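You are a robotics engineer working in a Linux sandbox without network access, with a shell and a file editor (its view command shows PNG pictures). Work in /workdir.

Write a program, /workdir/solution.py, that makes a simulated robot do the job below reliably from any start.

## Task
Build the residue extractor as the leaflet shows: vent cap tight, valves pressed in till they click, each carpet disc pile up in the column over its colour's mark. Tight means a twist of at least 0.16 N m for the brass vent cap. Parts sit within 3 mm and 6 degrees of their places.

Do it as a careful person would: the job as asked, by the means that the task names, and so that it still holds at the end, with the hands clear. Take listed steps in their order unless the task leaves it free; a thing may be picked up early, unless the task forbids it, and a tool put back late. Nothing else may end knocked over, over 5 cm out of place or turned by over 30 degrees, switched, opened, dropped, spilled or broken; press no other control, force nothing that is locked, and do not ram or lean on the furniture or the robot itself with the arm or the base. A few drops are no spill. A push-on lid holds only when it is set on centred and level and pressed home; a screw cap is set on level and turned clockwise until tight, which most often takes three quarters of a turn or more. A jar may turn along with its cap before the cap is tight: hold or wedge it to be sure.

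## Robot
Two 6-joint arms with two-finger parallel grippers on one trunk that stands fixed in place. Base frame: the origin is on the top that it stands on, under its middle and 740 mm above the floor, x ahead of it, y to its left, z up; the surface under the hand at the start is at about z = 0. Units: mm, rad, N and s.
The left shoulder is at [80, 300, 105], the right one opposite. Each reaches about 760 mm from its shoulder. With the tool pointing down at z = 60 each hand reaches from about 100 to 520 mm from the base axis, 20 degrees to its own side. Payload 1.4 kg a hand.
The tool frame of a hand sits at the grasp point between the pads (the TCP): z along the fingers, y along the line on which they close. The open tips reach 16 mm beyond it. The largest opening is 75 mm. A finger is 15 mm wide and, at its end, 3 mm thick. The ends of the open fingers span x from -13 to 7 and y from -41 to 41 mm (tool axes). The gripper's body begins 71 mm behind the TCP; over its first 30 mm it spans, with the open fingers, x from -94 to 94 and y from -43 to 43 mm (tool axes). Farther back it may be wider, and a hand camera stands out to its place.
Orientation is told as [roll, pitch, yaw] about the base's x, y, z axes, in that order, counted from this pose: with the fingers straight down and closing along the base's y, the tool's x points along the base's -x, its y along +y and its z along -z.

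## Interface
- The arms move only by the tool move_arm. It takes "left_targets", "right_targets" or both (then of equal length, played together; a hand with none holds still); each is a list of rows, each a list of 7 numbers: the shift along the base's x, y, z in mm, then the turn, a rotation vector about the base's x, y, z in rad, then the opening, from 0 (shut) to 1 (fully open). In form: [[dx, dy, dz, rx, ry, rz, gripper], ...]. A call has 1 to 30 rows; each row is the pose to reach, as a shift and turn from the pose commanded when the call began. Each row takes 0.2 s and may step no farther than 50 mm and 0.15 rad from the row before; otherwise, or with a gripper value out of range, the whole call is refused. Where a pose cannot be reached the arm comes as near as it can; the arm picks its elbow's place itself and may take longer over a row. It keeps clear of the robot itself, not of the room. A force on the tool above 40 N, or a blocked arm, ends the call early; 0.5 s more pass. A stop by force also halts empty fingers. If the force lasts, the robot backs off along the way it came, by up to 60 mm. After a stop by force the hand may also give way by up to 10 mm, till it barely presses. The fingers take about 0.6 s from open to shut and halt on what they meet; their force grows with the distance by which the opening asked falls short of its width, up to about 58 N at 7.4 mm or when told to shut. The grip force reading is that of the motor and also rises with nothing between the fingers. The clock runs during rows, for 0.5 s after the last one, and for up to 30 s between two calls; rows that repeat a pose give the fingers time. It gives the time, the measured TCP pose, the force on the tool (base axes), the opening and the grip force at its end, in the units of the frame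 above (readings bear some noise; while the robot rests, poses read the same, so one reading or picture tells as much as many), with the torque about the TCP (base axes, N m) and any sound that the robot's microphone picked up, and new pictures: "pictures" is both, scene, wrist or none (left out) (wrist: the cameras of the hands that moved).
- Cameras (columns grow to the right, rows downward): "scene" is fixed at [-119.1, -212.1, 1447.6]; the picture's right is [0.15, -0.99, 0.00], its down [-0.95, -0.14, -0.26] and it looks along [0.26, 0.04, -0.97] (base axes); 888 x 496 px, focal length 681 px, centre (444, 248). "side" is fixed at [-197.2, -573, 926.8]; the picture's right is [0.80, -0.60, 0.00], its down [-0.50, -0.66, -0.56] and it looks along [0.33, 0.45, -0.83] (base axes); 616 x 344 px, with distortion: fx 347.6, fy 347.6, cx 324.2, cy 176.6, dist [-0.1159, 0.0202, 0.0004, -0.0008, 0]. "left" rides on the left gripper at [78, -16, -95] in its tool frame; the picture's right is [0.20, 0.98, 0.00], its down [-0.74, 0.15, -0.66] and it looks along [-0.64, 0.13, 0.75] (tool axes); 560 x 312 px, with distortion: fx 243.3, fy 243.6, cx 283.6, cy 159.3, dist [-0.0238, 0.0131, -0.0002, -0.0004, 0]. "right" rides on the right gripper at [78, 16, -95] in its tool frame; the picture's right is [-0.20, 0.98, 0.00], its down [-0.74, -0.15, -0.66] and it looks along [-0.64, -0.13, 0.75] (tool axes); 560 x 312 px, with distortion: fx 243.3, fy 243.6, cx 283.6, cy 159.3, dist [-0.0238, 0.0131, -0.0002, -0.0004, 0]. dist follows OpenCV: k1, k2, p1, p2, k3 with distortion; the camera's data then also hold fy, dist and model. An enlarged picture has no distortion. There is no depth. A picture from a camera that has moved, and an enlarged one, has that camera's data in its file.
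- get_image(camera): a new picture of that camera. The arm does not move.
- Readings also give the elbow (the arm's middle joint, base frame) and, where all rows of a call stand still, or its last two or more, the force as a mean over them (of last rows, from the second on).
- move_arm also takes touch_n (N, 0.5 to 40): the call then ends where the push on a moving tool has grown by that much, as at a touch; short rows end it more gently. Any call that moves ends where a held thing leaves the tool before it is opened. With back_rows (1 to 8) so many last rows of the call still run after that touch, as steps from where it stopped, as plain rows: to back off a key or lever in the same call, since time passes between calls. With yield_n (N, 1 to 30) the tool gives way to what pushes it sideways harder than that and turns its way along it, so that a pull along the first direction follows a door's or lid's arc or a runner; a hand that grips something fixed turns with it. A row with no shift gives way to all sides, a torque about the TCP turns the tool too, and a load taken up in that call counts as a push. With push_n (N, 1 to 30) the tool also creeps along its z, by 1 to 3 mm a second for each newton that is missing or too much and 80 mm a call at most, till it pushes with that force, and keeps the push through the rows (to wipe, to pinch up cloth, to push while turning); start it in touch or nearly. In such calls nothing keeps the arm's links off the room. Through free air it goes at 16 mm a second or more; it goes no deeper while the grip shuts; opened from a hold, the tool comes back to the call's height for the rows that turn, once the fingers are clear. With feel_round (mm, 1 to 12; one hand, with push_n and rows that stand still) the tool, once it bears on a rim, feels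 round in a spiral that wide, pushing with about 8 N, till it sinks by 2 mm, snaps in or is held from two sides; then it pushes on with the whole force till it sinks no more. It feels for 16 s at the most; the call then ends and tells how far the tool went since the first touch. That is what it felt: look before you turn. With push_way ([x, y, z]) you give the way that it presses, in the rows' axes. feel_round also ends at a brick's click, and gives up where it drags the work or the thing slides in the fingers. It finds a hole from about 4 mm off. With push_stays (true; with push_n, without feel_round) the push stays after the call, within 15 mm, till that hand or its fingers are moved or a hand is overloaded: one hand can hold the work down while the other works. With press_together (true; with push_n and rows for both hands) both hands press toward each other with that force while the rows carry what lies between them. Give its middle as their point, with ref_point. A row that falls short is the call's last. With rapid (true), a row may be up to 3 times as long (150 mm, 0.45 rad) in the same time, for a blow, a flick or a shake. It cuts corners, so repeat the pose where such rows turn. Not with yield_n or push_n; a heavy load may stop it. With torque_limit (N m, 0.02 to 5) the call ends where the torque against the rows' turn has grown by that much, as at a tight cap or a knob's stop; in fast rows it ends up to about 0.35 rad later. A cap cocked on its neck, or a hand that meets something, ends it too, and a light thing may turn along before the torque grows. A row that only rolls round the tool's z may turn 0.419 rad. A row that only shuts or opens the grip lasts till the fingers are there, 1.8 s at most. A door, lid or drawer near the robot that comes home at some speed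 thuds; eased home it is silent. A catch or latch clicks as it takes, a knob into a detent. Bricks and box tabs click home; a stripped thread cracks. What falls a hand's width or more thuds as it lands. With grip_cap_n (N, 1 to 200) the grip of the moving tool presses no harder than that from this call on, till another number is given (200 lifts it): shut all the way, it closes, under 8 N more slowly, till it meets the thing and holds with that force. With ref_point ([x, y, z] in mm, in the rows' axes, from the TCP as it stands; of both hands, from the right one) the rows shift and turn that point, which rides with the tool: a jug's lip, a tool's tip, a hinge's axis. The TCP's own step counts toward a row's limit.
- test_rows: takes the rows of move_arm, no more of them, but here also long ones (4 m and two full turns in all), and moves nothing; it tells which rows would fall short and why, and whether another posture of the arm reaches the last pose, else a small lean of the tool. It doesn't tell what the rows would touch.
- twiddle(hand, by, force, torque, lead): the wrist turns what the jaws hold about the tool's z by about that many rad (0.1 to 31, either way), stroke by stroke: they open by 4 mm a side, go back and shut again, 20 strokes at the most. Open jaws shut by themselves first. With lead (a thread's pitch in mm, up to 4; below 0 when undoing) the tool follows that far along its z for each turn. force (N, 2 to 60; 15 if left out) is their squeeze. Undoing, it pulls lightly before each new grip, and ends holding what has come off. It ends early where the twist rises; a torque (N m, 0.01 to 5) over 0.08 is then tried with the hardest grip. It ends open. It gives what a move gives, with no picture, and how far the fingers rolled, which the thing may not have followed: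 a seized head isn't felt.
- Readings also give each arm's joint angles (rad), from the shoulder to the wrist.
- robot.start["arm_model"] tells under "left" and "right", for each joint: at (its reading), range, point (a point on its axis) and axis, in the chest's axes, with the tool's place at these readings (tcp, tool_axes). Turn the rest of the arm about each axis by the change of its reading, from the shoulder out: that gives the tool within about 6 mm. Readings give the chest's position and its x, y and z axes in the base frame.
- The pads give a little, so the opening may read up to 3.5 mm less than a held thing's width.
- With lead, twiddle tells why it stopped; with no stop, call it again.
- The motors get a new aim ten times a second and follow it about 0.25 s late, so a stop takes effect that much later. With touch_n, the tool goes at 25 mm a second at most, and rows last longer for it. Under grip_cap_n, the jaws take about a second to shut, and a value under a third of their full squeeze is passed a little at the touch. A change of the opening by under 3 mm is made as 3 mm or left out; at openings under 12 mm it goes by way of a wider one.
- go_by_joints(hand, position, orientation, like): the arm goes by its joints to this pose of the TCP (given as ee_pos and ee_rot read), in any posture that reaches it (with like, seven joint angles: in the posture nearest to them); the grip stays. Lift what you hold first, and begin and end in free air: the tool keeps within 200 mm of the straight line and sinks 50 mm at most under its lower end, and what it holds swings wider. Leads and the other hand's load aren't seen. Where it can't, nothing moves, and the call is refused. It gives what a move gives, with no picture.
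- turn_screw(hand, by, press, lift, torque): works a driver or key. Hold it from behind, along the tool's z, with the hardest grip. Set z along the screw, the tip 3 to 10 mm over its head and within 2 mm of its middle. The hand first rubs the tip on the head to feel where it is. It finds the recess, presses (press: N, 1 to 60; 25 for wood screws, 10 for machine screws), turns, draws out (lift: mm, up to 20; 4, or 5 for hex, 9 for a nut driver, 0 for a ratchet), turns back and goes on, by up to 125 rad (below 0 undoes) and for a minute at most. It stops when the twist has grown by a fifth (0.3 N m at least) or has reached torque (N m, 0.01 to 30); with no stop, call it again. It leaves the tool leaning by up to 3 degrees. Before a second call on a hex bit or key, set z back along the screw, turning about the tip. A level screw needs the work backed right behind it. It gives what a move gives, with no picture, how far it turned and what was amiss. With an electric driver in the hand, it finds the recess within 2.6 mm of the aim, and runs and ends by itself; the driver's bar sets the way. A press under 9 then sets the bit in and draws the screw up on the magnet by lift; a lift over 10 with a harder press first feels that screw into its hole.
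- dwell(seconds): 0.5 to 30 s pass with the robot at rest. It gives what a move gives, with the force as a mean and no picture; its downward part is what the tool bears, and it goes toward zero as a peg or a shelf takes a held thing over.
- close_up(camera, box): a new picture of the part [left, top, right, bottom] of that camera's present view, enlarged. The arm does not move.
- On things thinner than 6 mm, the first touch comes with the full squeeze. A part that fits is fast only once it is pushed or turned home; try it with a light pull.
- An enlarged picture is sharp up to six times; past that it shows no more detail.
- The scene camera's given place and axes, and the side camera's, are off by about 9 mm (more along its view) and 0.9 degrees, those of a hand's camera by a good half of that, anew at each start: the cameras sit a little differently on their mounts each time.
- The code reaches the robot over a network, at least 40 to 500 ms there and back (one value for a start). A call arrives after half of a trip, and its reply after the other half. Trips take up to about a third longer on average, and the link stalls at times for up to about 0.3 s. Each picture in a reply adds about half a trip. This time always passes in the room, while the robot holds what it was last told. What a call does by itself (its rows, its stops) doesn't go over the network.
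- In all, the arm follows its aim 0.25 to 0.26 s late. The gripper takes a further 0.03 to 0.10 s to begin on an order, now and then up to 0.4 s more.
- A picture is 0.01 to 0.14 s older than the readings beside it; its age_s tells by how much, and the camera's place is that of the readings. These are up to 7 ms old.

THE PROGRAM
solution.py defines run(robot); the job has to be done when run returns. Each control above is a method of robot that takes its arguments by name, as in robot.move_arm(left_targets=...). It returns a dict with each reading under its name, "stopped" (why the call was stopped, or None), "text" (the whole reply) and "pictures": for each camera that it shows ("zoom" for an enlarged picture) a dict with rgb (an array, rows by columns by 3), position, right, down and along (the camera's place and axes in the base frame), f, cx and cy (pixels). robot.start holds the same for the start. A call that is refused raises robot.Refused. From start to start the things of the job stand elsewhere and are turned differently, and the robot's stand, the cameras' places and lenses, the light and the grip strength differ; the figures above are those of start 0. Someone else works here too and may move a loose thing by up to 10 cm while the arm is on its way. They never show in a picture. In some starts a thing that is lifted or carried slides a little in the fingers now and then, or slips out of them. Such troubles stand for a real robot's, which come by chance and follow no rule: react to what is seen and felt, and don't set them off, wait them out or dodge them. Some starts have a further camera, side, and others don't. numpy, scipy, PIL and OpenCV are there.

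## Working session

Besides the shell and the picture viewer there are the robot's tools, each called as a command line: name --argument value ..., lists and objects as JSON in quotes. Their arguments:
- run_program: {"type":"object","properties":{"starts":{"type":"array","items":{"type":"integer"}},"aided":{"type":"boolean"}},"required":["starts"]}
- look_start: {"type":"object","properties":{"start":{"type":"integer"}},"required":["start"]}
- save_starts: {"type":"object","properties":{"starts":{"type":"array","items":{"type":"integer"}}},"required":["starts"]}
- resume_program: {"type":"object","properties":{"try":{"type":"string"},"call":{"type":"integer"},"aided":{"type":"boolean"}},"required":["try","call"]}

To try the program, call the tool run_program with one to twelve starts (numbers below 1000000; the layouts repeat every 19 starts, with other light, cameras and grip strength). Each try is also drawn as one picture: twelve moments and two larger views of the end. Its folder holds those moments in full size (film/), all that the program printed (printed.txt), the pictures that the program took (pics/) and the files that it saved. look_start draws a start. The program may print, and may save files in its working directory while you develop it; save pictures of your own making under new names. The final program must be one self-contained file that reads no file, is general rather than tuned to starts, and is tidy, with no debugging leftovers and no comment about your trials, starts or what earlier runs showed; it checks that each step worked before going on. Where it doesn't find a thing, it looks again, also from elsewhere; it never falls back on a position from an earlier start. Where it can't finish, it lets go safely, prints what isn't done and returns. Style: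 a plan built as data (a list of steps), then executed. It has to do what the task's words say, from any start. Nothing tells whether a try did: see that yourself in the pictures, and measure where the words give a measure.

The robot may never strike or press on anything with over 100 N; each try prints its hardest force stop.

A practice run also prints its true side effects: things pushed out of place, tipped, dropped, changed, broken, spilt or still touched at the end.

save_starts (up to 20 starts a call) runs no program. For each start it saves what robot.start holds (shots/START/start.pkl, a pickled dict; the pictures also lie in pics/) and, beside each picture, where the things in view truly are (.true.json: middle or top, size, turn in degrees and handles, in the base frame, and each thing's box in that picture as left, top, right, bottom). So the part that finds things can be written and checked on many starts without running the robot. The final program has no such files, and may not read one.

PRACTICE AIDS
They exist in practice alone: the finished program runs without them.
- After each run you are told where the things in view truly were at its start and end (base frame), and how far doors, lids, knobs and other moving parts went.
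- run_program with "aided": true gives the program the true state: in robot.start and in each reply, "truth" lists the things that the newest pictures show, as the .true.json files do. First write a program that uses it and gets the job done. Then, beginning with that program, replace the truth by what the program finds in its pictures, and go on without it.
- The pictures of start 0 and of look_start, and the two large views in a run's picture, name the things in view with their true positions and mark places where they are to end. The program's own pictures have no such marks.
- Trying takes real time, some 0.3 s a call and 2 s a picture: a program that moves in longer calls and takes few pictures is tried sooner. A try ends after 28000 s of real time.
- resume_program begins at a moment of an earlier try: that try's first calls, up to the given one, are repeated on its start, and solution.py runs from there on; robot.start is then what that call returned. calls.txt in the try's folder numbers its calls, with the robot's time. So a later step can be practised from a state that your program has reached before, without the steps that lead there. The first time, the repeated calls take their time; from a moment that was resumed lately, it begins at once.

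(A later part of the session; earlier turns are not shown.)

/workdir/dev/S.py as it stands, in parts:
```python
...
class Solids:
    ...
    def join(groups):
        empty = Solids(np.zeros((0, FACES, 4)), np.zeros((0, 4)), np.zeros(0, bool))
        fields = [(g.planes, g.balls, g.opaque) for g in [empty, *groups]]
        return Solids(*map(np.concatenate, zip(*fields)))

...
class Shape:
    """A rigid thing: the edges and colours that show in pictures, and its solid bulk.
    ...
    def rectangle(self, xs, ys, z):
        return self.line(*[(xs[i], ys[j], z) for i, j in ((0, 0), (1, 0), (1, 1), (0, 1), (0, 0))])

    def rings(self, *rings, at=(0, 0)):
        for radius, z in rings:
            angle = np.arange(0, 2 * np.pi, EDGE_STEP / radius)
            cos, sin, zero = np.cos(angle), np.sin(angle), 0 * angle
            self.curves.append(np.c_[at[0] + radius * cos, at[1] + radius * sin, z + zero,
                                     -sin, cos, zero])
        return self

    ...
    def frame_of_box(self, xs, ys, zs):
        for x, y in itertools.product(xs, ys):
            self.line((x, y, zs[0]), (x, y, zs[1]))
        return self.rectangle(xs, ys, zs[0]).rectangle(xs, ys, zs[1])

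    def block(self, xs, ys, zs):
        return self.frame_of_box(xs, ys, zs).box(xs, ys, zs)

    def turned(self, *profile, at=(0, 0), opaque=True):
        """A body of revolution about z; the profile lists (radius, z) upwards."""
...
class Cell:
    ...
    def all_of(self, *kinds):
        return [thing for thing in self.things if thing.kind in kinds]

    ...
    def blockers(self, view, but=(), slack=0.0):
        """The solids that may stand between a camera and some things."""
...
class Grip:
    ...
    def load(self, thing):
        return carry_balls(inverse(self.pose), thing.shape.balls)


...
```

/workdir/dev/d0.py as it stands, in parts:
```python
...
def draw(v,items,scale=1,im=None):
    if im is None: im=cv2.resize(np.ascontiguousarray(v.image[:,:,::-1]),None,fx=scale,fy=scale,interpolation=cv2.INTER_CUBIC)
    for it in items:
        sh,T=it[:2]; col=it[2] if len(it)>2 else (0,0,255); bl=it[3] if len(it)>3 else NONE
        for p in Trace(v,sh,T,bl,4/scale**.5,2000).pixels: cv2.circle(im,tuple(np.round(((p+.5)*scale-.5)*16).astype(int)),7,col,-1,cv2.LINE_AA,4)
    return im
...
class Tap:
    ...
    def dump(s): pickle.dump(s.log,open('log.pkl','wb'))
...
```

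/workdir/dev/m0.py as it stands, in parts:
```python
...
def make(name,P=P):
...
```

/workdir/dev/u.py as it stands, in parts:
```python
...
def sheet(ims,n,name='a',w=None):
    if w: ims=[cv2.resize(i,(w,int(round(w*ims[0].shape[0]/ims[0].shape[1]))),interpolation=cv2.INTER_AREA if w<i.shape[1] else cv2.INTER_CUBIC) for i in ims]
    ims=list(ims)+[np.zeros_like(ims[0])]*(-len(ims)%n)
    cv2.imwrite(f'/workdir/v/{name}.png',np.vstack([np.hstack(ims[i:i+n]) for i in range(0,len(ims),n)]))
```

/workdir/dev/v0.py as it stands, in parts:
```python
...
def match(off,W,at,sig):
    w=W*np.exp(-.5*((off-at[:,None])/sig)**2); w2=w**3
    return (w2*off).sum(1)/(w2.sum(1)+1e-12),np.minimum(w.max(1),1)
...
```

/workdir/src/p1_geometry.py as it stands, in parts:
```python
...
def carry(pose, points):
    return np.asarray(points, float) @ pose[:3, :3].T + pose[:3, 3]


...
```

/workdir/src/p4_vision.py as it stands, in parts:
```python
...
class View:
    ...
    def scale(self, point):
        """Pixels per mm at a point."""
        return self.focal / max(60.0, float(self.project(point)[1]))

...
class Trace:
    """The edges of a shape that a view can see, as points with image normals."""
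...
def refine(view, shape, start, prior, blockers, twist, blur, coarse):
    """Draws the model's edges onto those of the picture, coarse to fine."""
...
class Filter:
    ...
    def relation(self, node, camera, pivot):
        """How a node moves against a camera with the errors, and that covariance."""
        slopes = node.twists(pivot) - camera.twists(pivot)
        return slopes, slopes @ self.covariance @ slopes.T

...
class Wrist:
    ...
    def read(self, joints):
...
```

View /workdir/v/a.png

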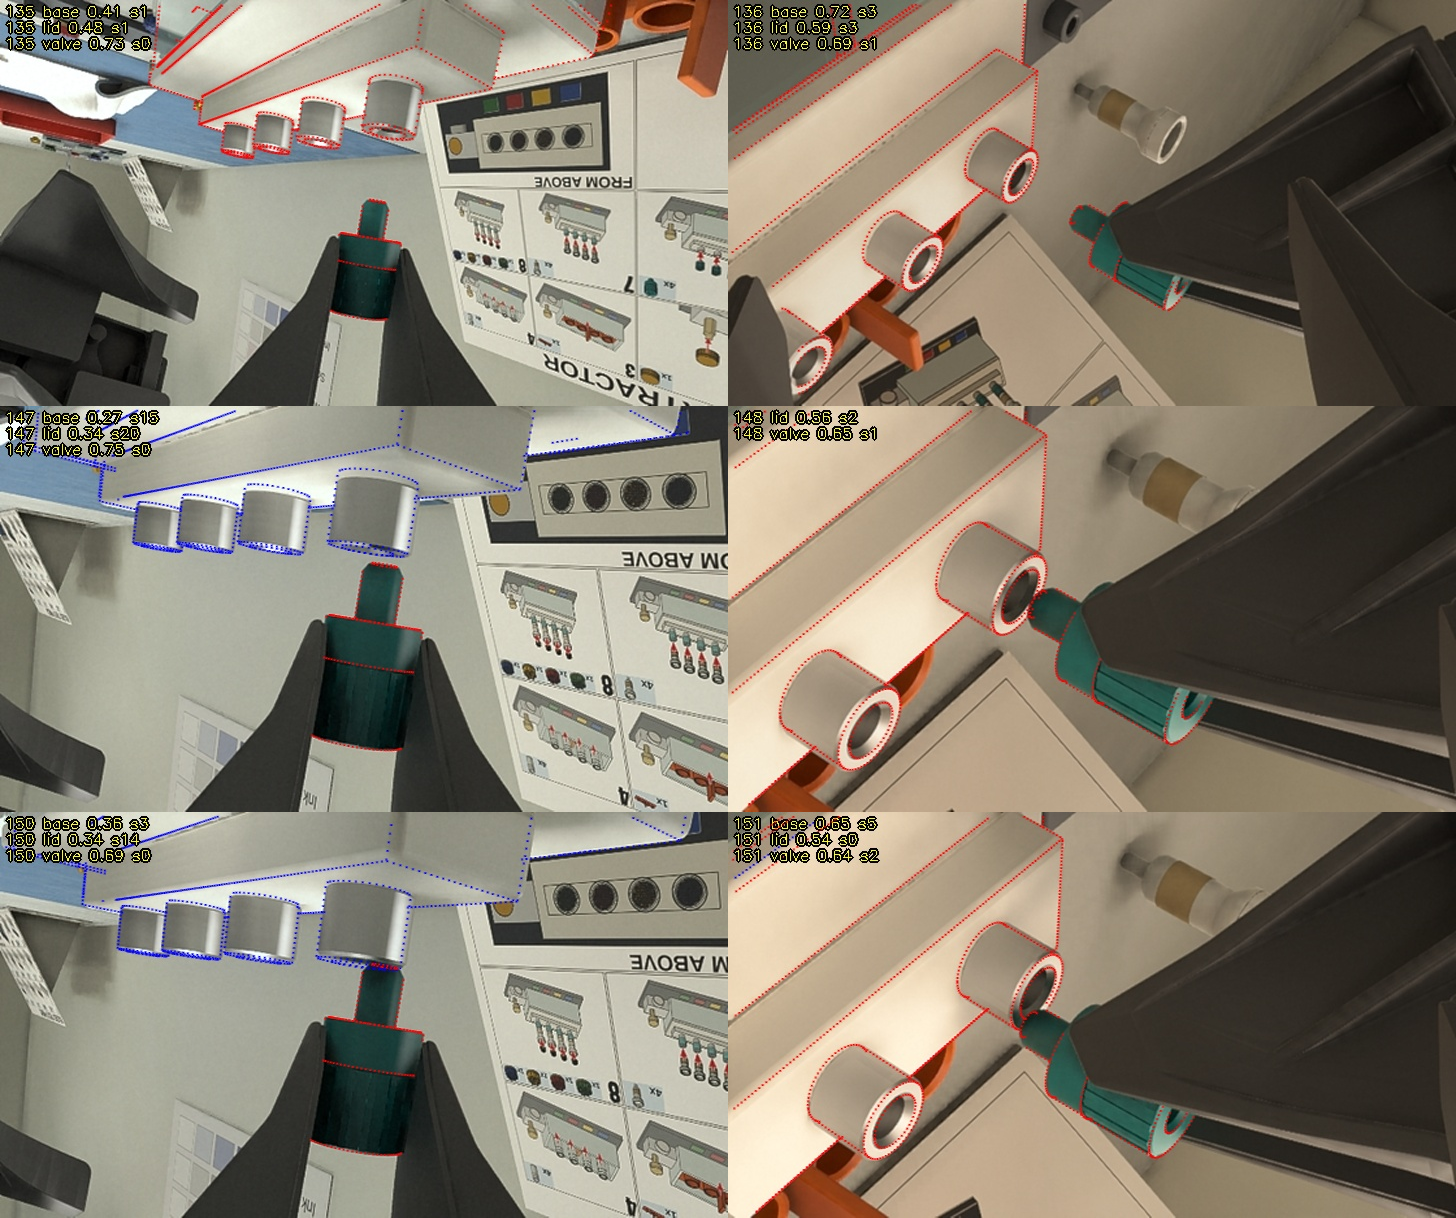

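```bash
cd /workdir/dev; cat > t84.py <<'EOF'
from d1 import *
import sys
run,n,kind=sys.argv[1],int(sys.argv[2]),sys.argv[3]
c,v=snap(run,n); t=c.all_of(kind)[0]; ims=[]
print(v.name,'eye-centre',v.eye-t.centre,'prior sd',np.sqrt(np.diag(c.filter.relation(t,v.camera,t.centre)[1]))*[1,1,1,57,57,57])
for d in (0,1.):
    f=c.fit(v,t,d); print(f.merit,f.support,f.weakest,f.count,f.twist*[1,1,1,57,57,57],'port',carry(f.pose,[-60,0,41])-carry(t.pose,[-60,0,41]),carry(f.pose,[60,0,41])-carry(t.pose,[60,0,41]))
    ims.append(draw(v,[(t.shape,f.pose,(0,0,255),c.blockers(v,[t]))],1.6))
sheet(ims,2,'a',w=896)
EOF
python t84.py 024_start235 145 lid
```

```text
right eye-centre [-176.05  -89.13  124.3 ] prior sd [0.5  0.4  0.62 0.17 0.19 0.18]
0.4690663446967476 0.49044237699175136 0.46876479493410245 355 [ 0.18 -0.61 -0.14  0.11 -0.02  0.01] port [ 0.16 -0.65 -0.02] [ 0.18 -0.65 -0.25]
0.5477982504137896 0.5892587182524502 0.5244857256260371 362 [ 6.43  3.31 -3.78  1.14  0.27  1.76] port [ 4.68  2.86 -2.58] [ 8.38  2.94 -4.98]
```

View /workdir/v/a.png

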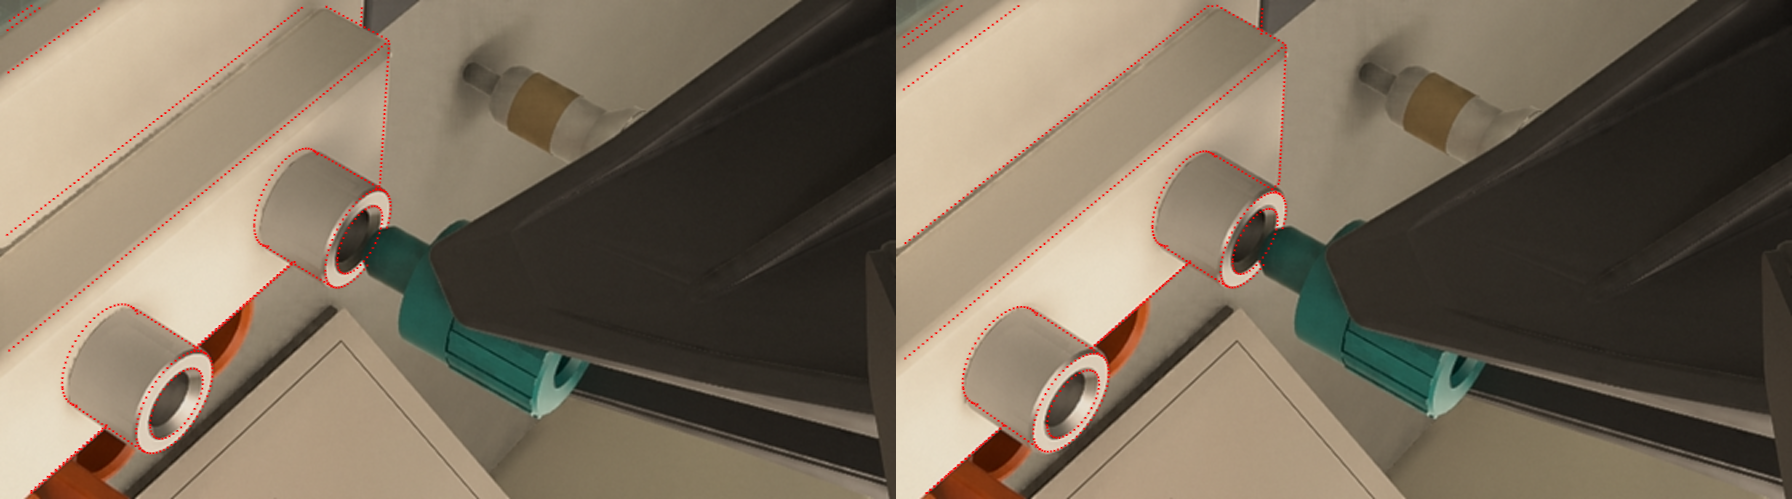

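```bash
cd /workdir/dev; sed -n '/^class Shape/,/^class Group/p' ../src/p2_shapes.py | head -120; python - <<'EOF'
from d1 import *
print({t['name']:t['size'] for l in range(19) for t in truth_of(l)})
print({tuple(t['size']) for l in range(19) for t in truth_of(l) if 'lid' in t['name']})
EOF
```

```text
class Shape:
    """A rigid thing: the edges and colours that show in pictures, and its solid bulk.
    Its outline is smooth only at scales coarser than its roughness."""

    def __init__(self, roughness=0.0):
        self.roughness = roughness
        self.curves, self.flanks, self.pieces, self.patches = [], [], [], []

    def line(self, *corners):
        for start, end in zip(corners, corners[1:]):
            points = spaced(start, end, EDGE_STEP)
            way = np.broadcast_to(unit(np.subtract(end, start)), points.shape)
            self.curves.append(np.c_[points - way * EDGE_STEP / 2, way])
        return self

    def rectangle(self, xs, ys, z):
        return self.line(*[(xs[i], ys[j], z) for i, j in ((0, 0), (1, 0), (1, 1), (0, 1), (0, 0))])

    def rings(self, *rings, at=(0, 0)):
        for radius, z in rings:
            angle = np.arange(0, 2 * np.pi, EDGE_STEP / radius)
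            cos, sin, zero = np.cos(angle), np.sin(angle), 0 * angle
            self.curves.append(np.c_[at[0] + radius * cos, at[1] + radius * sin, z + zero,
                                     -sin, cos, zero])
        return self

    def bulk(self, corners, opaque=True):
        self.pieces.append(Solids.hull(corners, opaque))
        return self

    def box(self, xs, ys, zs, opaque=True):
        return self.bulk(list(itertools.product(xs, ys, zs)), opaque)

    def frame_of_box(self, xs, ys, zs):
        for x, y in itertools.product(xs, ys):
            self.line((x, y, zs[0]), (x, y, zs[1]))
        return self.rectangle(xs, ys, zs[0]).rectangle(xs, ys, zs[1])

    def block(self, xs, ys, zs):
        return self.frame_of_box(xs, ys, zs).box(xs, ys, zs)

    def turned(self, *profile, at=(0, 0), opaque=True):
        """A body of revolution about z; the profile lists (radius, z) upwards."""
        angle = np.arange(16) * np.pi / 8
        for low, high in zip(profile, profile[1:]):
            if high[1] > low[1]:
                self.flanks.append((*at, *low, *high))
                self.bulk([(at[0] + r * math.cos(a), at[1] + r * math.sin(a), z)
                           for r, z in (low, high) for a in angle], opaque)
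        return self

    def round_patch(self, tints, *rings, facing=0):
        """A coloured band of rings (radius, z) that faces up (1), down (-1) or outward."""
        ways = [np.array([math.cos(a), math.sin(a), 0]) for a in np.arange(0, 2 * np.pi, 0.25)]
        spots = [np.r_[way * r + UP * z, UP * facing if facing else way] for r, z in rings for way in ways]
        self.patches.append((np.array(spots), tints))
        return self

    def flat_patch(self, tints, xs, ys, z, plane=np.eye(4)):
        points = carry(plane, [(x, y, z) for x in np.linspace(*xs, 7) for y in np.linspace(*ys, 5)])
        self.patches.append((np.c_[points, np.tile(plane[:3, 2], (len(points), 1))], tints))
        return self

    @cached_property
    def solids(self):
        return Solids.join(self.pieces)

    @cached_property
    def wires(self):
        return np.vstack(self.curves)

    @cached_property
    def balls(self):
        """Points spread over the outside, for keeping clear when it is carried."""
        points = np.vstack([self.edges(np.array(eye), 2.0)[0] for eye in ((1e4, 0, 0), (0, 1e4, 0))])
        cells = np.unique(np.floor(points / (3 + self.radius / 12)), axis=0, return_index=True)[1]
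        return np.c_[points[cells], np.full(len(cells), 0.5)]

    @cached_property
    def middle(self):
        return (self.wires[:, :3].min(0) + self.wires[:, :3].max(0)) / 2

    @cached_property
    def radius(self):
        return norm(self.wires[:, :3] - self.middle, axis=1).max()

    def edges(self, eye, step):
        """Points and directions of the wires and of the outline as seen from the eye."""
        found = [self.wires[::max(1, round(step / EDGE_STEP))]]
        for x, y, r0, z0, r1, z1 in self.flanks:
            reach = r0 + (r1 - r0) * (eye[2] - z0) / (z1 - z0)
            cos = reach / (math.hypot(eye[0] - x, eye[1] - y) + 1e-9)
            if abs(cos) > 0.98:
                continue
            count = max(2, round((z1 - z0) / max(step, EDGE_STEP)))
            along = (np.arange(count)[:, None] + 0.5) / count
            for sign in (-1, 1):
                angle = math.atan2(eye[1] - y, eye[0] - x) + sign * math.acos(cos)
                out = np.array([math.cos(angle), math.sin(angle), 0])
                way = out * (r1 - r0) + UP * (z1 - z0)
                points = (x, y, z0) + out * r0 + along * way
                found.append(np.c_[points, np.broadcast_to(unit(way), points.shape)])
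        found = np.vstack(found)
        return found[:, :3], found[:, 3:]


class Group:
{'orange vial rack': [178.0, 60.0, 62.0], 'white extractor lid': [192.0, 74.0, 41.0], 'collecting vial': [22.0, 22.0, 56.0], 'filter column': [29.0, 29.0, 67.0], 'blue carpet disc': [21.0, 21.0, 13.0], 'yellow carpet disc': [21.0, 21.0, 13.0], 'red carpet disc': [21.0, 21.0, 13.0], 'green carpet disc': [21.0, 21.0, 13.0], 'teal flow valve': [19.0, 19.0, 34.0]}
{(192.0, 74.0, 41.0)}
```

```bash
cd /workdir/dev; cat > t85.py <<'EOF'
# collect close-ups of a kind, for calibrating its model
from d1 import *
import sys,re,random
from multiprocessing import Pool
def collect(kind,most=70,minpx=2.3):
    random.seed(1); cand=[]
    for d in sorted(glob.glob('/workdir/runs/02[34]*')):
        run=d.split('/')[-1]; ns=[]
        for l in open(d+'/out.txt'):
            m=re.match(r'\[(\d+) \d+s\]\s+fit (left|right) '+kind+r' m ([\d.]+)/([\d.]+).* n (\d+) sur \d+ ([\d.]+)px',l)
            if m and float(m[6])>=minpx and float(m[4])>0.5 and int(m[5])>(150 if kind in('lid','base','rack') else 70): ns.append((run,int(m[1]),m[2]))
        random.shuffle(ns); cand+=[(i,)+x for i,x in enumerate(ns)]
    out=[]
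    for _,run,n,name in sorted(cand):
        for k in (n,n-1,n-2):
            if os.path.exists(f'{rundir(run)}/snap/{k:04d}.pkl'):
                c,v=snap(run,k)
                if v.name==name: break
        else: continue
        best=max(((c.fit(v,t,1.),t) for t in c.all_of(kind)),key=lambda x:x[0].merit,default=None)
        if best and best[0].merit>0.5 and 1/best[0].grain>=minpx:
            f,t=best; out.append((run,k,f.pose))
        if len(out)>=most: break
    pickle.dump(out,open(f'/workdir/dev/cal_{kind}.pkl','wb')); return kind,len(out)
if __name__=='__main__': print(Pool(2).map(collect,sys.argv[1:],1))
EOF
time python t85.py lid valve column disc base rack vial cap
```

```text
[('lid', 70), ('valve', 70), ('column', 70), ('disc', 65), ('base', 70), ('rack', 70), ('vial', 70), ('cap', 70)]
real	0m17.763s
user	0m33.021s
sys	0m0.714s
```

```bash
cd /workdir/dev; cat > t86.py <<'EOF'
# calibrate a model's numbers on close-ups
from d1 import *
import sys
from multiprocessing import Pool
def lid(p):
    s=Shape().block((-p['a'],p['a']),(-p['b'],p['b']),(p['z0'],p['z1']))
    s.block((-p['ra'],p['ra']),(-p['rb'],p['rb']),(p['z1b'],p['z2'])).box((-89,89),(-30,30),(0,8)); s.rectangle((-89,89),(-30,30),0)
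    for x in STATIONS:
        s.turned((p['r'],p['z2b']),(p['r'],41),at=(x,0)); s.rings((p['r'],p['z2b']),(p['rt'],40.7),(p['ri'],p['zi']),at=(x,0))
    return s
def valve(p):
    s=Shape().turned((p['rs'],1.5),(p['rs'],p['z1']),(p['r1'],p['z1']),(p['r2'],34))
    return s.rings((p['r0'],p['z0']),(p['r1'],p['z1']),(p['rm'],p['zm']),(p['rt'],p['zt']),(p['ri'],34))
def column(p):
    s=Shape().turned((p['rs'],1),(p['rs'],p['z1']),(p['r'],p['z2']),(p['r'],p['z3']),(p['R'],p['z4']),(p['R'],66.5))
    return s.rings((p['r0'],p['z0']),(p['r'],p['za']),(p['r'],p['zb']),(p['R'],p['zc']),(p['Rt'],p['zt']),(p['ri'],66.5))
def disc(p):
    s=Shape(0.65).turned((p['R'],0),(p['R'],p['z1']),(p['r'],p['z1']),(p['r'],12.5))
    return s.rings((p['R'],0),(p['R'],p['z1']),(p['rt'],p['zt']))
def vial(p):
    s=Shape().turned((p['r'],0),(p['r'],p['z1']),opaque=False).turned((p['r'],p['z1']),(p['r'],p['z2'])); s.turned((p['r'],p['z2']),(p['r'],56),opaque=False)
    return s.rings((p['r0'],p['z0']),(p['r'],p['z1']),(p['r'],p['z2']),(p['rt'],56))
def cap(p):
    s=Shape().turned((p['r'],0),(p['r2'],16.6)); return s.rings((p['r'],0),(p['r'],p['z1']),(p['rt'],p['zt']),(p['ra'],0),(p['rb'],0))
def rack(p):
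    s=Shape().block((-p['a'],p['a']),(-p['b'],p['b']),(0,p['z0'])); s.block((-p['ha'],p['ha']),(-p['hb'],p['hb']),(p['z0'],p['zh']))
    for x in STATIONS:
        s.turned((p['r'],p['z0']),(p['r'],24.8),at=(x,0)); s.rings((p['r'],p['z0']),(p['rt'],p['zt']),(p['ri'],24.8),at=(x,0))
    return s
def base(p):
    D=p['deck']; s=Shape().block((-p['x0'],p['x1']),(-p['y0'],p['y1']),(p['z0'],D))
    s.block((p['bx0'],p['bx1']),(-p['by'],p['by']),(D,p['bz'])).box((105,150),(-38,-19),(D,56))
    s.frame_of_box((-p['a'],p['a']),(-p['b'],p['b']),(D,86.7)); s.rectangle((-p['ai'],p['ai']),(-p['bi'],p['bi']),86.7)
    for g in (-1,1):
        s.box((-96,96),(31*g,37*g),(D,86.7),opaque=False); s.box((90*g,96*g),(-37,37),(D,86.7),opaque=False)
    for x in STATIONS: s.rectangle((x-p['mw'],x+p['mw']),(-p['m0'],-p['m1']),D)
    return s.turned((p['sr'],p['bz']),(p['sr'],p['sz']),(p['tr'],p['sz']),(p['tr'],91.4),at=(p['sx'],0))
P=dict(lid=dict(z2=27.7,z2b=27.7,z1=13.5,z1b=13.5,z0=8,rb=13.8,ra=83.4,r=7.7,rt=7.7,ri=5.3,zi=41,b=36.9,a=95.9),
 valve=dict(rs=3.9,z1=11,r1=9.4,r2=9.5,r0=2.6,z0=0,rm=9.6,zm=19,rt=9.5,zt=34,ri=4.5),
 column=dict(rs=3.4,z1=13,r=9.5,z2=19,z3=47.4,R=14.4,z4=54.6,r0=2.5,z0=0,za=21.3,zb=37.2,zc=57,Rt=14.4,zt=66.1,ri=11.1),
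 disc=dict(R=10.45,z1=2.5,r=9.6,rt=9.4,zt=12.6),vial=dict(r=11,z1=36.4,z2=47.5,r0=11,z0=0,rt=11),
 cap=dict(r=13.7,r2=13.6,z1=12.9,rt=13.5,zt=16.6,ra=10.5,rb=5),
 rack=dict(a=88.9,b=29.8,z0=3.2,ha=2.8,hb=13.4,zh=61.7,r=14.7,rt=14.7,zt=24.8,ri=11.4),
 base=dict(deck=14.5,x0=104.6,x1=165,y0=67.3,y1=43.3,z0=0,bx0=96.2,bx1=158,by=19.4,bz=49.2,a=96,b=37,ai=90,bi=31,mw=13.1,m0=62.1,m1=43.9,sr=6.6,sz=80,tr=3.8,sx=140))
def work(kind):
    V=[]
    for run,k,pose in pickle.load(open(f'cal_{kind}.pkl','rb'))[:48]:
        c,v=snap(run,k); t=min(c.all_of(kind),key=lambda t:norm(t.pose-pose)); V.append([v,pose,c.blockers(v,[t])])
    prior=np.diag(np.square(DOUBT)); p=dict(P[kind]); make=globals()[kind]
    def score(p,keep=False,blur=0.5):
        s=make(p); tot=0
        for it in V:
            v,pose,bl=it; sc=v.scale(carry(pose,s.middle)); f=refine(v,s,pose,prior,bl,np.zeros(6),blur*sc,max(1,round(s.roughness*sc))); tot+=f.support
            if keep: it[1]=f.pose
        return tot/len(V)
    s0=score(p,True); 
    for steps in ((-1.2,-.6,.6,1.2),(-.3,.3),(-.15,.15)):
        for key in p:
            cur=score(p); b=max((score({**p,key:p[key]+d}),d) for d in steps)
            if b[0]>cur+0.0012: p[key]=round(p[key]+b[1],2); score(p,True)
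    return f'{kind} {s0:.3f} -> {score(p):.3f} '+' '.join(f'{k}:{P[kind][k]}->{v}' for k,v in p.items() if v!=P[kind][k])
if __name__=='__main__':
    for r in Pool(2).imap(work,sys.argv[1:]): print(r,flush=True)
EOF
time timeout 570 python t86.py lid valve column base disc vial cap rack
```

```text
lid 0.650 -> 0.701 z2:27.7->28.15 z2b:27.7->26.5 z1:13.5->14.1 z1b:13.5->13.35 z0:8->8.15 rb:13.8->13.95 ra:83.4->83.55 r:7.7->8.3 zi:41->40.4 b:36.9->37.05 a:95.9->95.6
valve 0.698 -> 0.769 r2:9.5->9.8 rm:9.6->8.4 rt:9.5->8.9 ri:4.5->4.8
column 0.688 -> 0.790 z1:13->14.2 z2:19->17.8 z4:54.6->52.95 r0:2.5->1.3 zc:57->57.3 Rt:14.4->13.2 ri:11.1->12.3
base 0.705 -> 0.725 deck:14.5->15.4 x0:104.6->103.4 z0:0->-0.9
disc 0.700 -> 0.904 R:10.45->10.15 z1:2.5->0.85 r:9.6->9.9 zt:12.6->12.0
vial 0.627 -> 0.647 z0:0->1.2 rt:11->10.85
cap 0.683 -> 0.740 r2:13.6->14.5 rt:13.5->13.65 zt:16.6->17.05
rack 0.650 -> 0.678 rt:14.7->14.85 zt:24.8->25.7
real	4m23.476s
user	8m41.671s
sys	0m0.731s
```

```bash
cd /workdir/dev; python - <<'EOF'
s=open('t86.py').read()
s=s.replace("p['z1b']","p['z1']").replace("p['z2b']","p['z2']").replace("z2b=27.7,","").replace("z1b=13.5,","")
s=s.replace("tot+=f.support","tot+=(f.support-0.25)*f.count/it[3]").replace("V.append([v,pose,c.blockers(v,[t])])","V.append([v,pose,c.blockers(v,[t]),len(Trace(v,t.shape,pose,c.blockers(v,[t])))])")
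s=s.replace("((-1.2,-.6,.6,1.2),(-.3,.3),(-.15,.15))","((-.6,.6),(-.3,.3),(-.3,.3))").replace("cur+0.0012","cur+0.002")
open('t86.py','w').write(s)
EOF
sed -n '/^class Trace/,/def __len__/p' ../src/p4_vision.py | head -8; time timeout 570 python t86.py lid valve column base disc vial cap rack
```

```text
class Trace:
    """The edges of a shape that a view can see, as points with image normals."""

    def __init__(self, view, shape, pose, blockers, spacing=4.0, most=360, cropped=True):
        self.view, self.pivot = view, carry(pose, shape.middle)
        step = spacing / view.scale(self.pivot)
        points, ways = shape.edges(carry(inverse(pose), view.eye), step)
        points, ways = carry(pose, points), ways @ pose[:3, :3].Tmultiprocessing.pool.RemoteTraceback: 
"""
Traceback (most recent call last):
  File "/workdir/dev/t86.py", line 56, in work
    s0=score(p,True);
  File "/workdir/dev/t86.py", line 53, in score
    v,pose,bl=it; sc=v.scale(carry(pose,s.middle)); f=refine(v,s,pose,prior,bl,np.zeros(6),blur*sc,max(1,round(s.roughness*sc))); tot+=(f.support-0.25)*f.count/it[3]
    ^^^^^^^^^
ValueError: too many values to unpack (expected 3)
"""

The above exception was the direct cause of the following exception:

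Traceback (most recent call last):
  File "/workdir/dev/t86.py", line 63, in <module>
    for r in Pool(2).imap(work,sys.argv[1:]): print(r,flush=True)
             ~~~~~~~~~~~~^^^^^^^^^^^^^^^^^^^
ValueError: too many values to unpack (expected 3)

real	0m1.484s
user	0m2.415s
sys	0m0.231s
```

```bash
cd /workdir; wc -l src/*; cat src/p1*geometry* src/p3_parts*
```

```text
   294 src/p10_scout.py
   281 src/p11_carry.py
   156 src/p12_work.py
   287 src/p13_fit.py
    89 src/p14_plan.py
   166 src/p1_geometry.py
   200 src/p2_shapes.py
   128 src/p3_parts.py
   375 src/p4_vision.py
    89 src/p5_body.py
   138 src/p6_search.py
   234 src/p7_hand.py
   127 src/p8_planner.py
   198 src/p9_cell.py
  2762 total
"""Builds the residue extractor with two soft-jointed arms.

Every part has a wire-and-solid model. Fitting those models to the edges in
the pictures feeds one Kalman filter, which holds the poses of the parts, of
the cameras and the errors of the joint readings. The job is a list of steps;
for each of them a grasp and a path are searched in that picture of the table,
and the hand camera steers the last millimetres and checks the outcome.
Lengths are in mm, angles in rad, poses are 4 x 4 matrices in the base frame.
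"""
import itertools
import math
import re
from contextlib import contextmanager
from dataclasses import dataclass, replace
from functools import cached_property, lru_cache, partial
from types import SimpleNamespace

import cv2
import numpy as np
from scipy.linalg import eigh
from scipy.spatial import ConvexHull
from scipy.spatial.transform import Rotation

norm = np.linalg.norm
UP = np.array([0.0, 0.0, 1.0])


# ---------------------------------------------------------------- geometry

def frame(place=(0, 0, 0), axes=None):
    pose = np.eye(4)
    pose[:3, 3] = place
    if axes is not None:
        pose[:3, :3] = axes
    return pose


def turn(axis, angle):
    """The pose that turns about x, y or z (axis 0, 1 or 2)."""
    pose, i, j = np.eye(4), (axis + 1) % 3, (axis + 2) % 3
    pose[i, i] = pose[j, j] = math.cos(angle)
    pose[j, i] = math.sin(angle)
    pose[i, j] = -pose[j, i]
    return pose


def inverse(pose):
    return frame(-pose[:3, :3].T @ pose[:3, 3], pose[:3, :3].T)


def carry(pose, points):
    return np.asarray(points, float) @ pose[:3, :3].T + pose[:3, 3]


def shifted(pose, offset):
    return frame(offset) @ pose


def unit(vector):
    return np.asarray(vector, float) / (norm(vector) + 1e-12)


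def rotation(vector):
    return cv2.Rodrigues(np.array(vector, float))[0]


def rotation_vector(axes):
    return Rotation.from_matrix(axes).as_rotvec()


def swing(start, end):
    """The smallest rotation that takes one direction to another."""
    axis = np.cross(start, end)
    angle = math.atan2(norm(axis), np.dot(start, end))
    if norm(axis) < 1e-9:
        axis = np.cross(start, [0.6, 0.8, 0.01])
    return rotation(unit(axis) * angle)


def angle_between(a, b):
    return math.atan2(norm(np.cross(a, b)), np.dot(a, b))


def nudged(pose, twist, pivot):
    """The pose turned by twist[3:] about the pivot and shifted by twist[:3]."""
    axes = rotation(twist[3:])
    return frame(pivot + twist[:3] - axes @ pivot, axes) @ pose


def twist_between(start, end, pivot):
    """The twist about the pivot that nudges one pose into the other."""
    move = end @ inverse(start)
    return np.r_[carry(move, pivot) - pivot, rotation_vector(move[:3, :3])]


def cross_matrix(v):
    return np.array([[0, -v[2], v[1]], [v[2], 0, -v[0]], [-v[1], v[0], 0]])


def spaced(start, end, step):
    """Evenly spaced points after start, up to and including end."""
    start, end = np.asarray(start, float), np.asarray(end, float)
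    count = max(1, math.ceil(np.max(np.abs(end - start) / step)))
    return start + (end - start) * np.arange(1, count + 1)[:, None] / count


# -------------------------------------------------------------- kinematics

SIDES = {"left": 1, "right": -1}
FINGERS_DOWN = np.diag([-1.0, 1.0, -1.0])
JOINT_AXES = (2, 1, 1, 1, 0, 2)
LINKS = ((20, 0, 0), (0, 0, 264), (-60, 0, 245), (0, 0, 74), (0, 0, 0), (44, 0, 166.3))
JOINT_LOW = np.array([-2.583, -1.535, 0.035, -1.535, -1.535, -2.059])
JOINT_HIGH = np.array([2.583, 2.059, 3.054, 1.535, 1.535, 2.059])


def arm_root(side):
    return np.array([60.0, 300.0 * side, 105.0])


def joint_frames(side, joints):
    """The frame after each of the six joints, then that of the tool."""
    pose, frames = frame(arm_root(side)), []
    for axis, angle, link in zip(JOINT_AXES, joints, LINKS):
        pose = pose @ turn(axis, angle)
        frames.append(pose)
        pose = pose @ frame(link)
    return frames + [pose]


def tool_pose(side, joints):
    return joint_frames(side, joints)[-1]


def joint_twists(side, joints, point):
    """How a point on the tool shifts and turns with each joint (6 x 6)."""
    frames = np.array(joint_frames(side, joints)[:6])
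    axes = frames[range(6), :3, JOINT_AXES]
    return np.c_[np.cross(axes, point - frames[:, :3, 3]), axes].T


def solve_joints(side, poses):
    """Joint angles for one tool pose or an array of them; NaN out of reach."""
    axes = poses[..., :3, :3]
    wrist = poses[..., :3, 3] - axes @ LINKS[5] - arm_root(side)
    swivel = np.arctan2(wrist[..., 1], wrist[..., 0])
    cos, sin = np.cos(swivel)[..., None], np.sin(swivel)[..., None]
    ahead = cos * axes[..., 0, :] + sin * axes[..., 1, :]
    across = cos * axes[..., 1, :] - sin * axes[..., 0, :]
    pitch = (np.arctan2(ahead[..., 2], axes[..., 2, 2]) + 0.5) % (2 * np.pi) - 0.5
    out = np.hypot(wrist[..., 0], wrist[..., 1]) - LINKS[0][0] - LINKS[3][2] * np.sin(pitch)
    high = wrist[..., 2] - LINKS[3][2] * np.cos(pitch)
    upper, fore = LINKS[1][2], norm(LINKS[2])
    with np.errstate(invalid="ignore"):
        bend = np.arccos((out ** 2 + high ** 2 - upper ** 2 - fore ** 2) / (2 * upper * fore))
    shoulder = np.arctan2(out, high) - np.arctan2(fore * np.sin(bend), upper + fore * np.cos(bend))
    elbow = bend - math.atan2(LINKS[2][0], LINKS[2][2])
    return np.stack([swivel, shoulder, elbow, pitch - shoulder - elbow,
                     -np.arcsin(np.clip(across[..., 2], -1, 1)),
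                     np.arctan2(across[..., 0], across[..., 1])], axis=-1)


def joint_room(joints):
    """How far the joints are from their nearest stop; negative beyond it."""
    room = np.minimum(joints - JOINT_LOW, JOINT_HIGH - joints).min(axis=-1)
    return np.nan_to_num(room, nan=-1.0)
# ------------------------------------------------------------------- parts
# A part's frame lies in the middle of its underside, z up as it is installed.

STATIONS = (-60, -20, 20, 60)
SLAB, DECK = 6.6, 14.5
TANK_RIM = 86.7
STUB = (140.0, 0.0, 91.4)
RACK_FLOOR, RACK_RIM = 3.2, 24.8
LID_LIP, PORT_TOP = 8.0, 41.0
VALVE_SPIGOT, VALVE_TOP = 11.0, 34.0
CUP_FLOOR, CUP_RIM = 56.0, 66.5

TINTS = {"blue": (0.58, 0.66, 1), "yellow": (1, 0.81, 0.38), "red": (1, 0.48, 0.46), "green": (0.75, 1, 0.71),
         "teal": (0.4, 0.98, 1), "tan": (1, 0.86, 0.65), "orange": (1, 0.46, 0.2), "grey": (1, 1, 1)}
PILES = ("blue", "yellow", "red", "green")
NEUTRAL = ("white", "grey", "dark")


def base_shape():
    shape = Shape().block((-104.6, 165), (-67.3, 43.3), (0, DECK))
    shape.block((96.2, 158), (-19.4, 19.4), (DECK, 49.2)).box((105, 150), (-38, -19), (DECK, 56))
    shape.frame_of_box((-96, 96), (-37, 37), (DECK, TANK_RIM))
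    shape.rectangle((-90, 90), (-31, 31), TANK_RIM)
    for sign in (-1, 1):
        shape.box((-96, 96), (31 * sign, 37 * sign), (DECK, TANK_RIM), opaque=False)
        shape.box((90 * sign, 96 * sign), (-37, 37), (DECK, TANK_RIM), opaque=False)
    for x in STATIONS:
        shape.rectangle((x - 13.1, x + 13.1), (-62.1, -43.9), DECK)
        shape.flat_patch(tuple(TINTS) + NEUTRAL, (x - 9, x + 9), (-59, -48), DECK)
    shape.flat_patch(("dark", "grey"), (85, 160), (-64, -46), DECK)
    return shape.turned((6.6, 49.2), (6.6, 80), (3.8, 80), (3.8, STUB[2]), at=STUB[:2])


def rack_shape():
    shape = Shape().block((-88.9, 88.9), (-29.8, 29.8), (0, RACK_FLOOR))
    shape.block((-2.8, 2.8), (-13.4, 13.4), (RACK_FLOOR, 61.7))
    for x in STATIONS:
        shape.turned((14.7, RACK_FLOOR), (14.7, RACK_RIM), at=(x, 0))
        shape.rings((14.7, RACK_FLOOR), (14.7, RACK_RIM), (11.4, RACK_RIM), at=(x, 0))
    return shape.flat_patch(("orange", "red"), (-82, 82), (-24, 24), RACK_FLOOR)


def lid_shape():
    shape = Shape().block((-95.9, 95.9), (-36.9, 36.9), (LID_LIP, 13.5))
    shape.block((-83.4, 83.4), (-13.8, 13.8), (13.5, 27.7)).box((-89, 89), (-30, 30), (0, LID_LIP))
    shape.rectangle((-89, 89), (-30, 30), 0)
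    for x in STATIONS:
        shape.turned((7.7, 27.7), (7.7, PORT_TOP), at=(x, 0))
        shape.rings((7.7, 27.7), (7.7, PORT_TOP - 0.3), (5.3, PORT_TOP), at=(x, 0))
    return shape.flat_patch(("white",), (-90, 90), (-31, 31), 13.5)


def valve_shape():
    shape = Shape().turned((3.9, 1.5), (3.9, VALVE_SPIGOT), (9.4, VALVE_SPIGOT), (9.5, VALVE_TOP))
    shape.round_patch(("teal",), (9.5, 15), (9.5, 22), (9.5, 29))
    shape.round_patch(("teal",), (7, VALVE_TOP), facing=1).round_patch(("teal",), (7, VALVE_SPIGOT), facing=-1)
    return shape.rings((2.6, 0), (9.4, VALVE_SPIGOT), (9.6, 19), (9.5, VALVE_TOP), (4.5, VALVE_TOP))


def column_shape():
    shape = Shape().turned((3.4, 1), (3.4, 13), (9.5, 19), (9.5, 47.4), (14.4, 54.6), (14.4, CUP_RIM))
    shape.round_patch(("tan",), (9.5, 26), (9.5, 33)).round_patch(NEUTRAL, (14.4, 59), (14.4, 63))
    shape.round_patch(("white", "grey"), (12.8, CUP_RIM), facing=1)
    return shape.rings((2.5, 0), (9.5, 21.3), (9.5, 37.2), (14.4, 57), (14.4, CUP_RIM - 0.4),
                       (11.1, CUP_RIM))


def vial_shape():
    shape = Shape().turned((11, 0), (11, 36.4), opaque=False).turned((11, 36.4), (11, 47.5))
    shape.turned((11, 47.5), (11, 56), opaque=False)
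    shape.round_patch(NEUTRAL, (11, 12), (11, 24), (11, 42)).round_patch(NEUTRAL, (4, 56), (8, 56), facing=1)
    return shape.rings((11, 0), (11, 36.4), (11, 47.5), (11, 56))


def disc_shape():
    shape = Shape(0.65).turned((10.45, 0), (10.45, 2.5), (9.6, 2.5), (9.6, 12.5))
    shape.round_patch(PILES, (3, 12.5), (6.5, 12.5), facing=1)
    shape.round_patch(PILES + ("tan", "dark"), (9.6, 6), (9.6, 9.5))
    shape.round_patch(("tan",), (3, 0), (7, 0), facing=-1)
    return shape.rings((10.45, 0), (10.45, 2.5), (9.4, 12.6))


def cap_shape():
    shape = Shape().turned((13.7, 0), (13.6, 16.6))
    brass = ("yellow", "tan", "orange")
    shape.round_patch(brass, (6, 16.6), (11, 16.6), facing=1).round_patch(brass, (13.7, 4), (13.7, 10))
    shape.round_patch(brass, (9, 0), (12, 0), facing=-1)
    return shape.rings((13.7, 0), (13.7, 12.9), (13.5, 16.6), (10.5, 0), (5, 0))


def plate_shape():
    shape = Shape().block((-102.6, 102.6), (-50.2, 50.2), (0, SLAB))
    for at in itertools.product((-81, -27, 27, 81), (-28.2, 28.2)):
        shape.turned((8.8, SLAB), (8.8, 19.6), at=at).rings((8.8, 19.6), (4.4, 19.6), at=at)
    return shape.flat_patch(("dark",), (-95, 95), (-12, 12), SLAB)


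def strip_shape():
    shape = Shape().block((-102.6, 102.6), (-22.4, 22.4), (0, SLAB))
    for x in (-81, -27, 27, 81):
        shape.turned((7.9, SLAB), (7.9, 15.2), at=(x, 0)).rings((7.9, 15.2), at=(x, 0))
    return shape.flat_patch(("dark", "grey"), (-96, 96), (-17, 17), SLAB)


def leaflet_shape():
    """A board that leans back from its lower edge, with all that may be behind it."""
    board, shape = turn(1, -np.pi / 3), Shape()
    for corners in ([(300, 214), (0, 214), (0, -214), (300, -214)], [(96, 203), (96, -203)], [(7, 0), (272, 0)],
                    [(184, 203), (184, -203)], [(11, -17), (11, -184), (80, -184), (80, -17), (11, -17)]):
        shape.line(*carry(board, [(v, u, 0) for v, u in corners]))
    shape.flat_patch(("white", "grey", "tan"), (15, 85), (150, 195), 0, board)
    shape.flat_patch(("dark",), (14, 34), (-178, -150), 0, board)
    return shape.bulk([(x, y, z) for x, z in ((1, 0), (153, 264), (165, 264), (165, 0)) for y in (-215, 215)])


def foot_shape():
    shape = Shape().box((-35, 35), (-100, 100), (0, 2)).line((35, -92, 1), (35, 92, 1))
    for sign in (-1, 1):
        shape.line((-28, 100 * sign, 1), (27, 100 * sign, 1))
    for at in itertools.product((-20, 20), (-90, -50, 50, 90)):
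        shape.rings((2.8, 2), at=at)
    return shape


SHAPES = {"base": base_shape(), "rack": rack_shape(), "lid": lid_shape(), "valve": valve_shape(),
          "column": column_shape(), "vial": vial_shape(), "disc": disc_shape(), "cap": cap_shape(),
          "plate": plate_shape(), "strip": strip_shape(), "leaflet": leaflet_shape(),
          "foot": foot_shape()}
```

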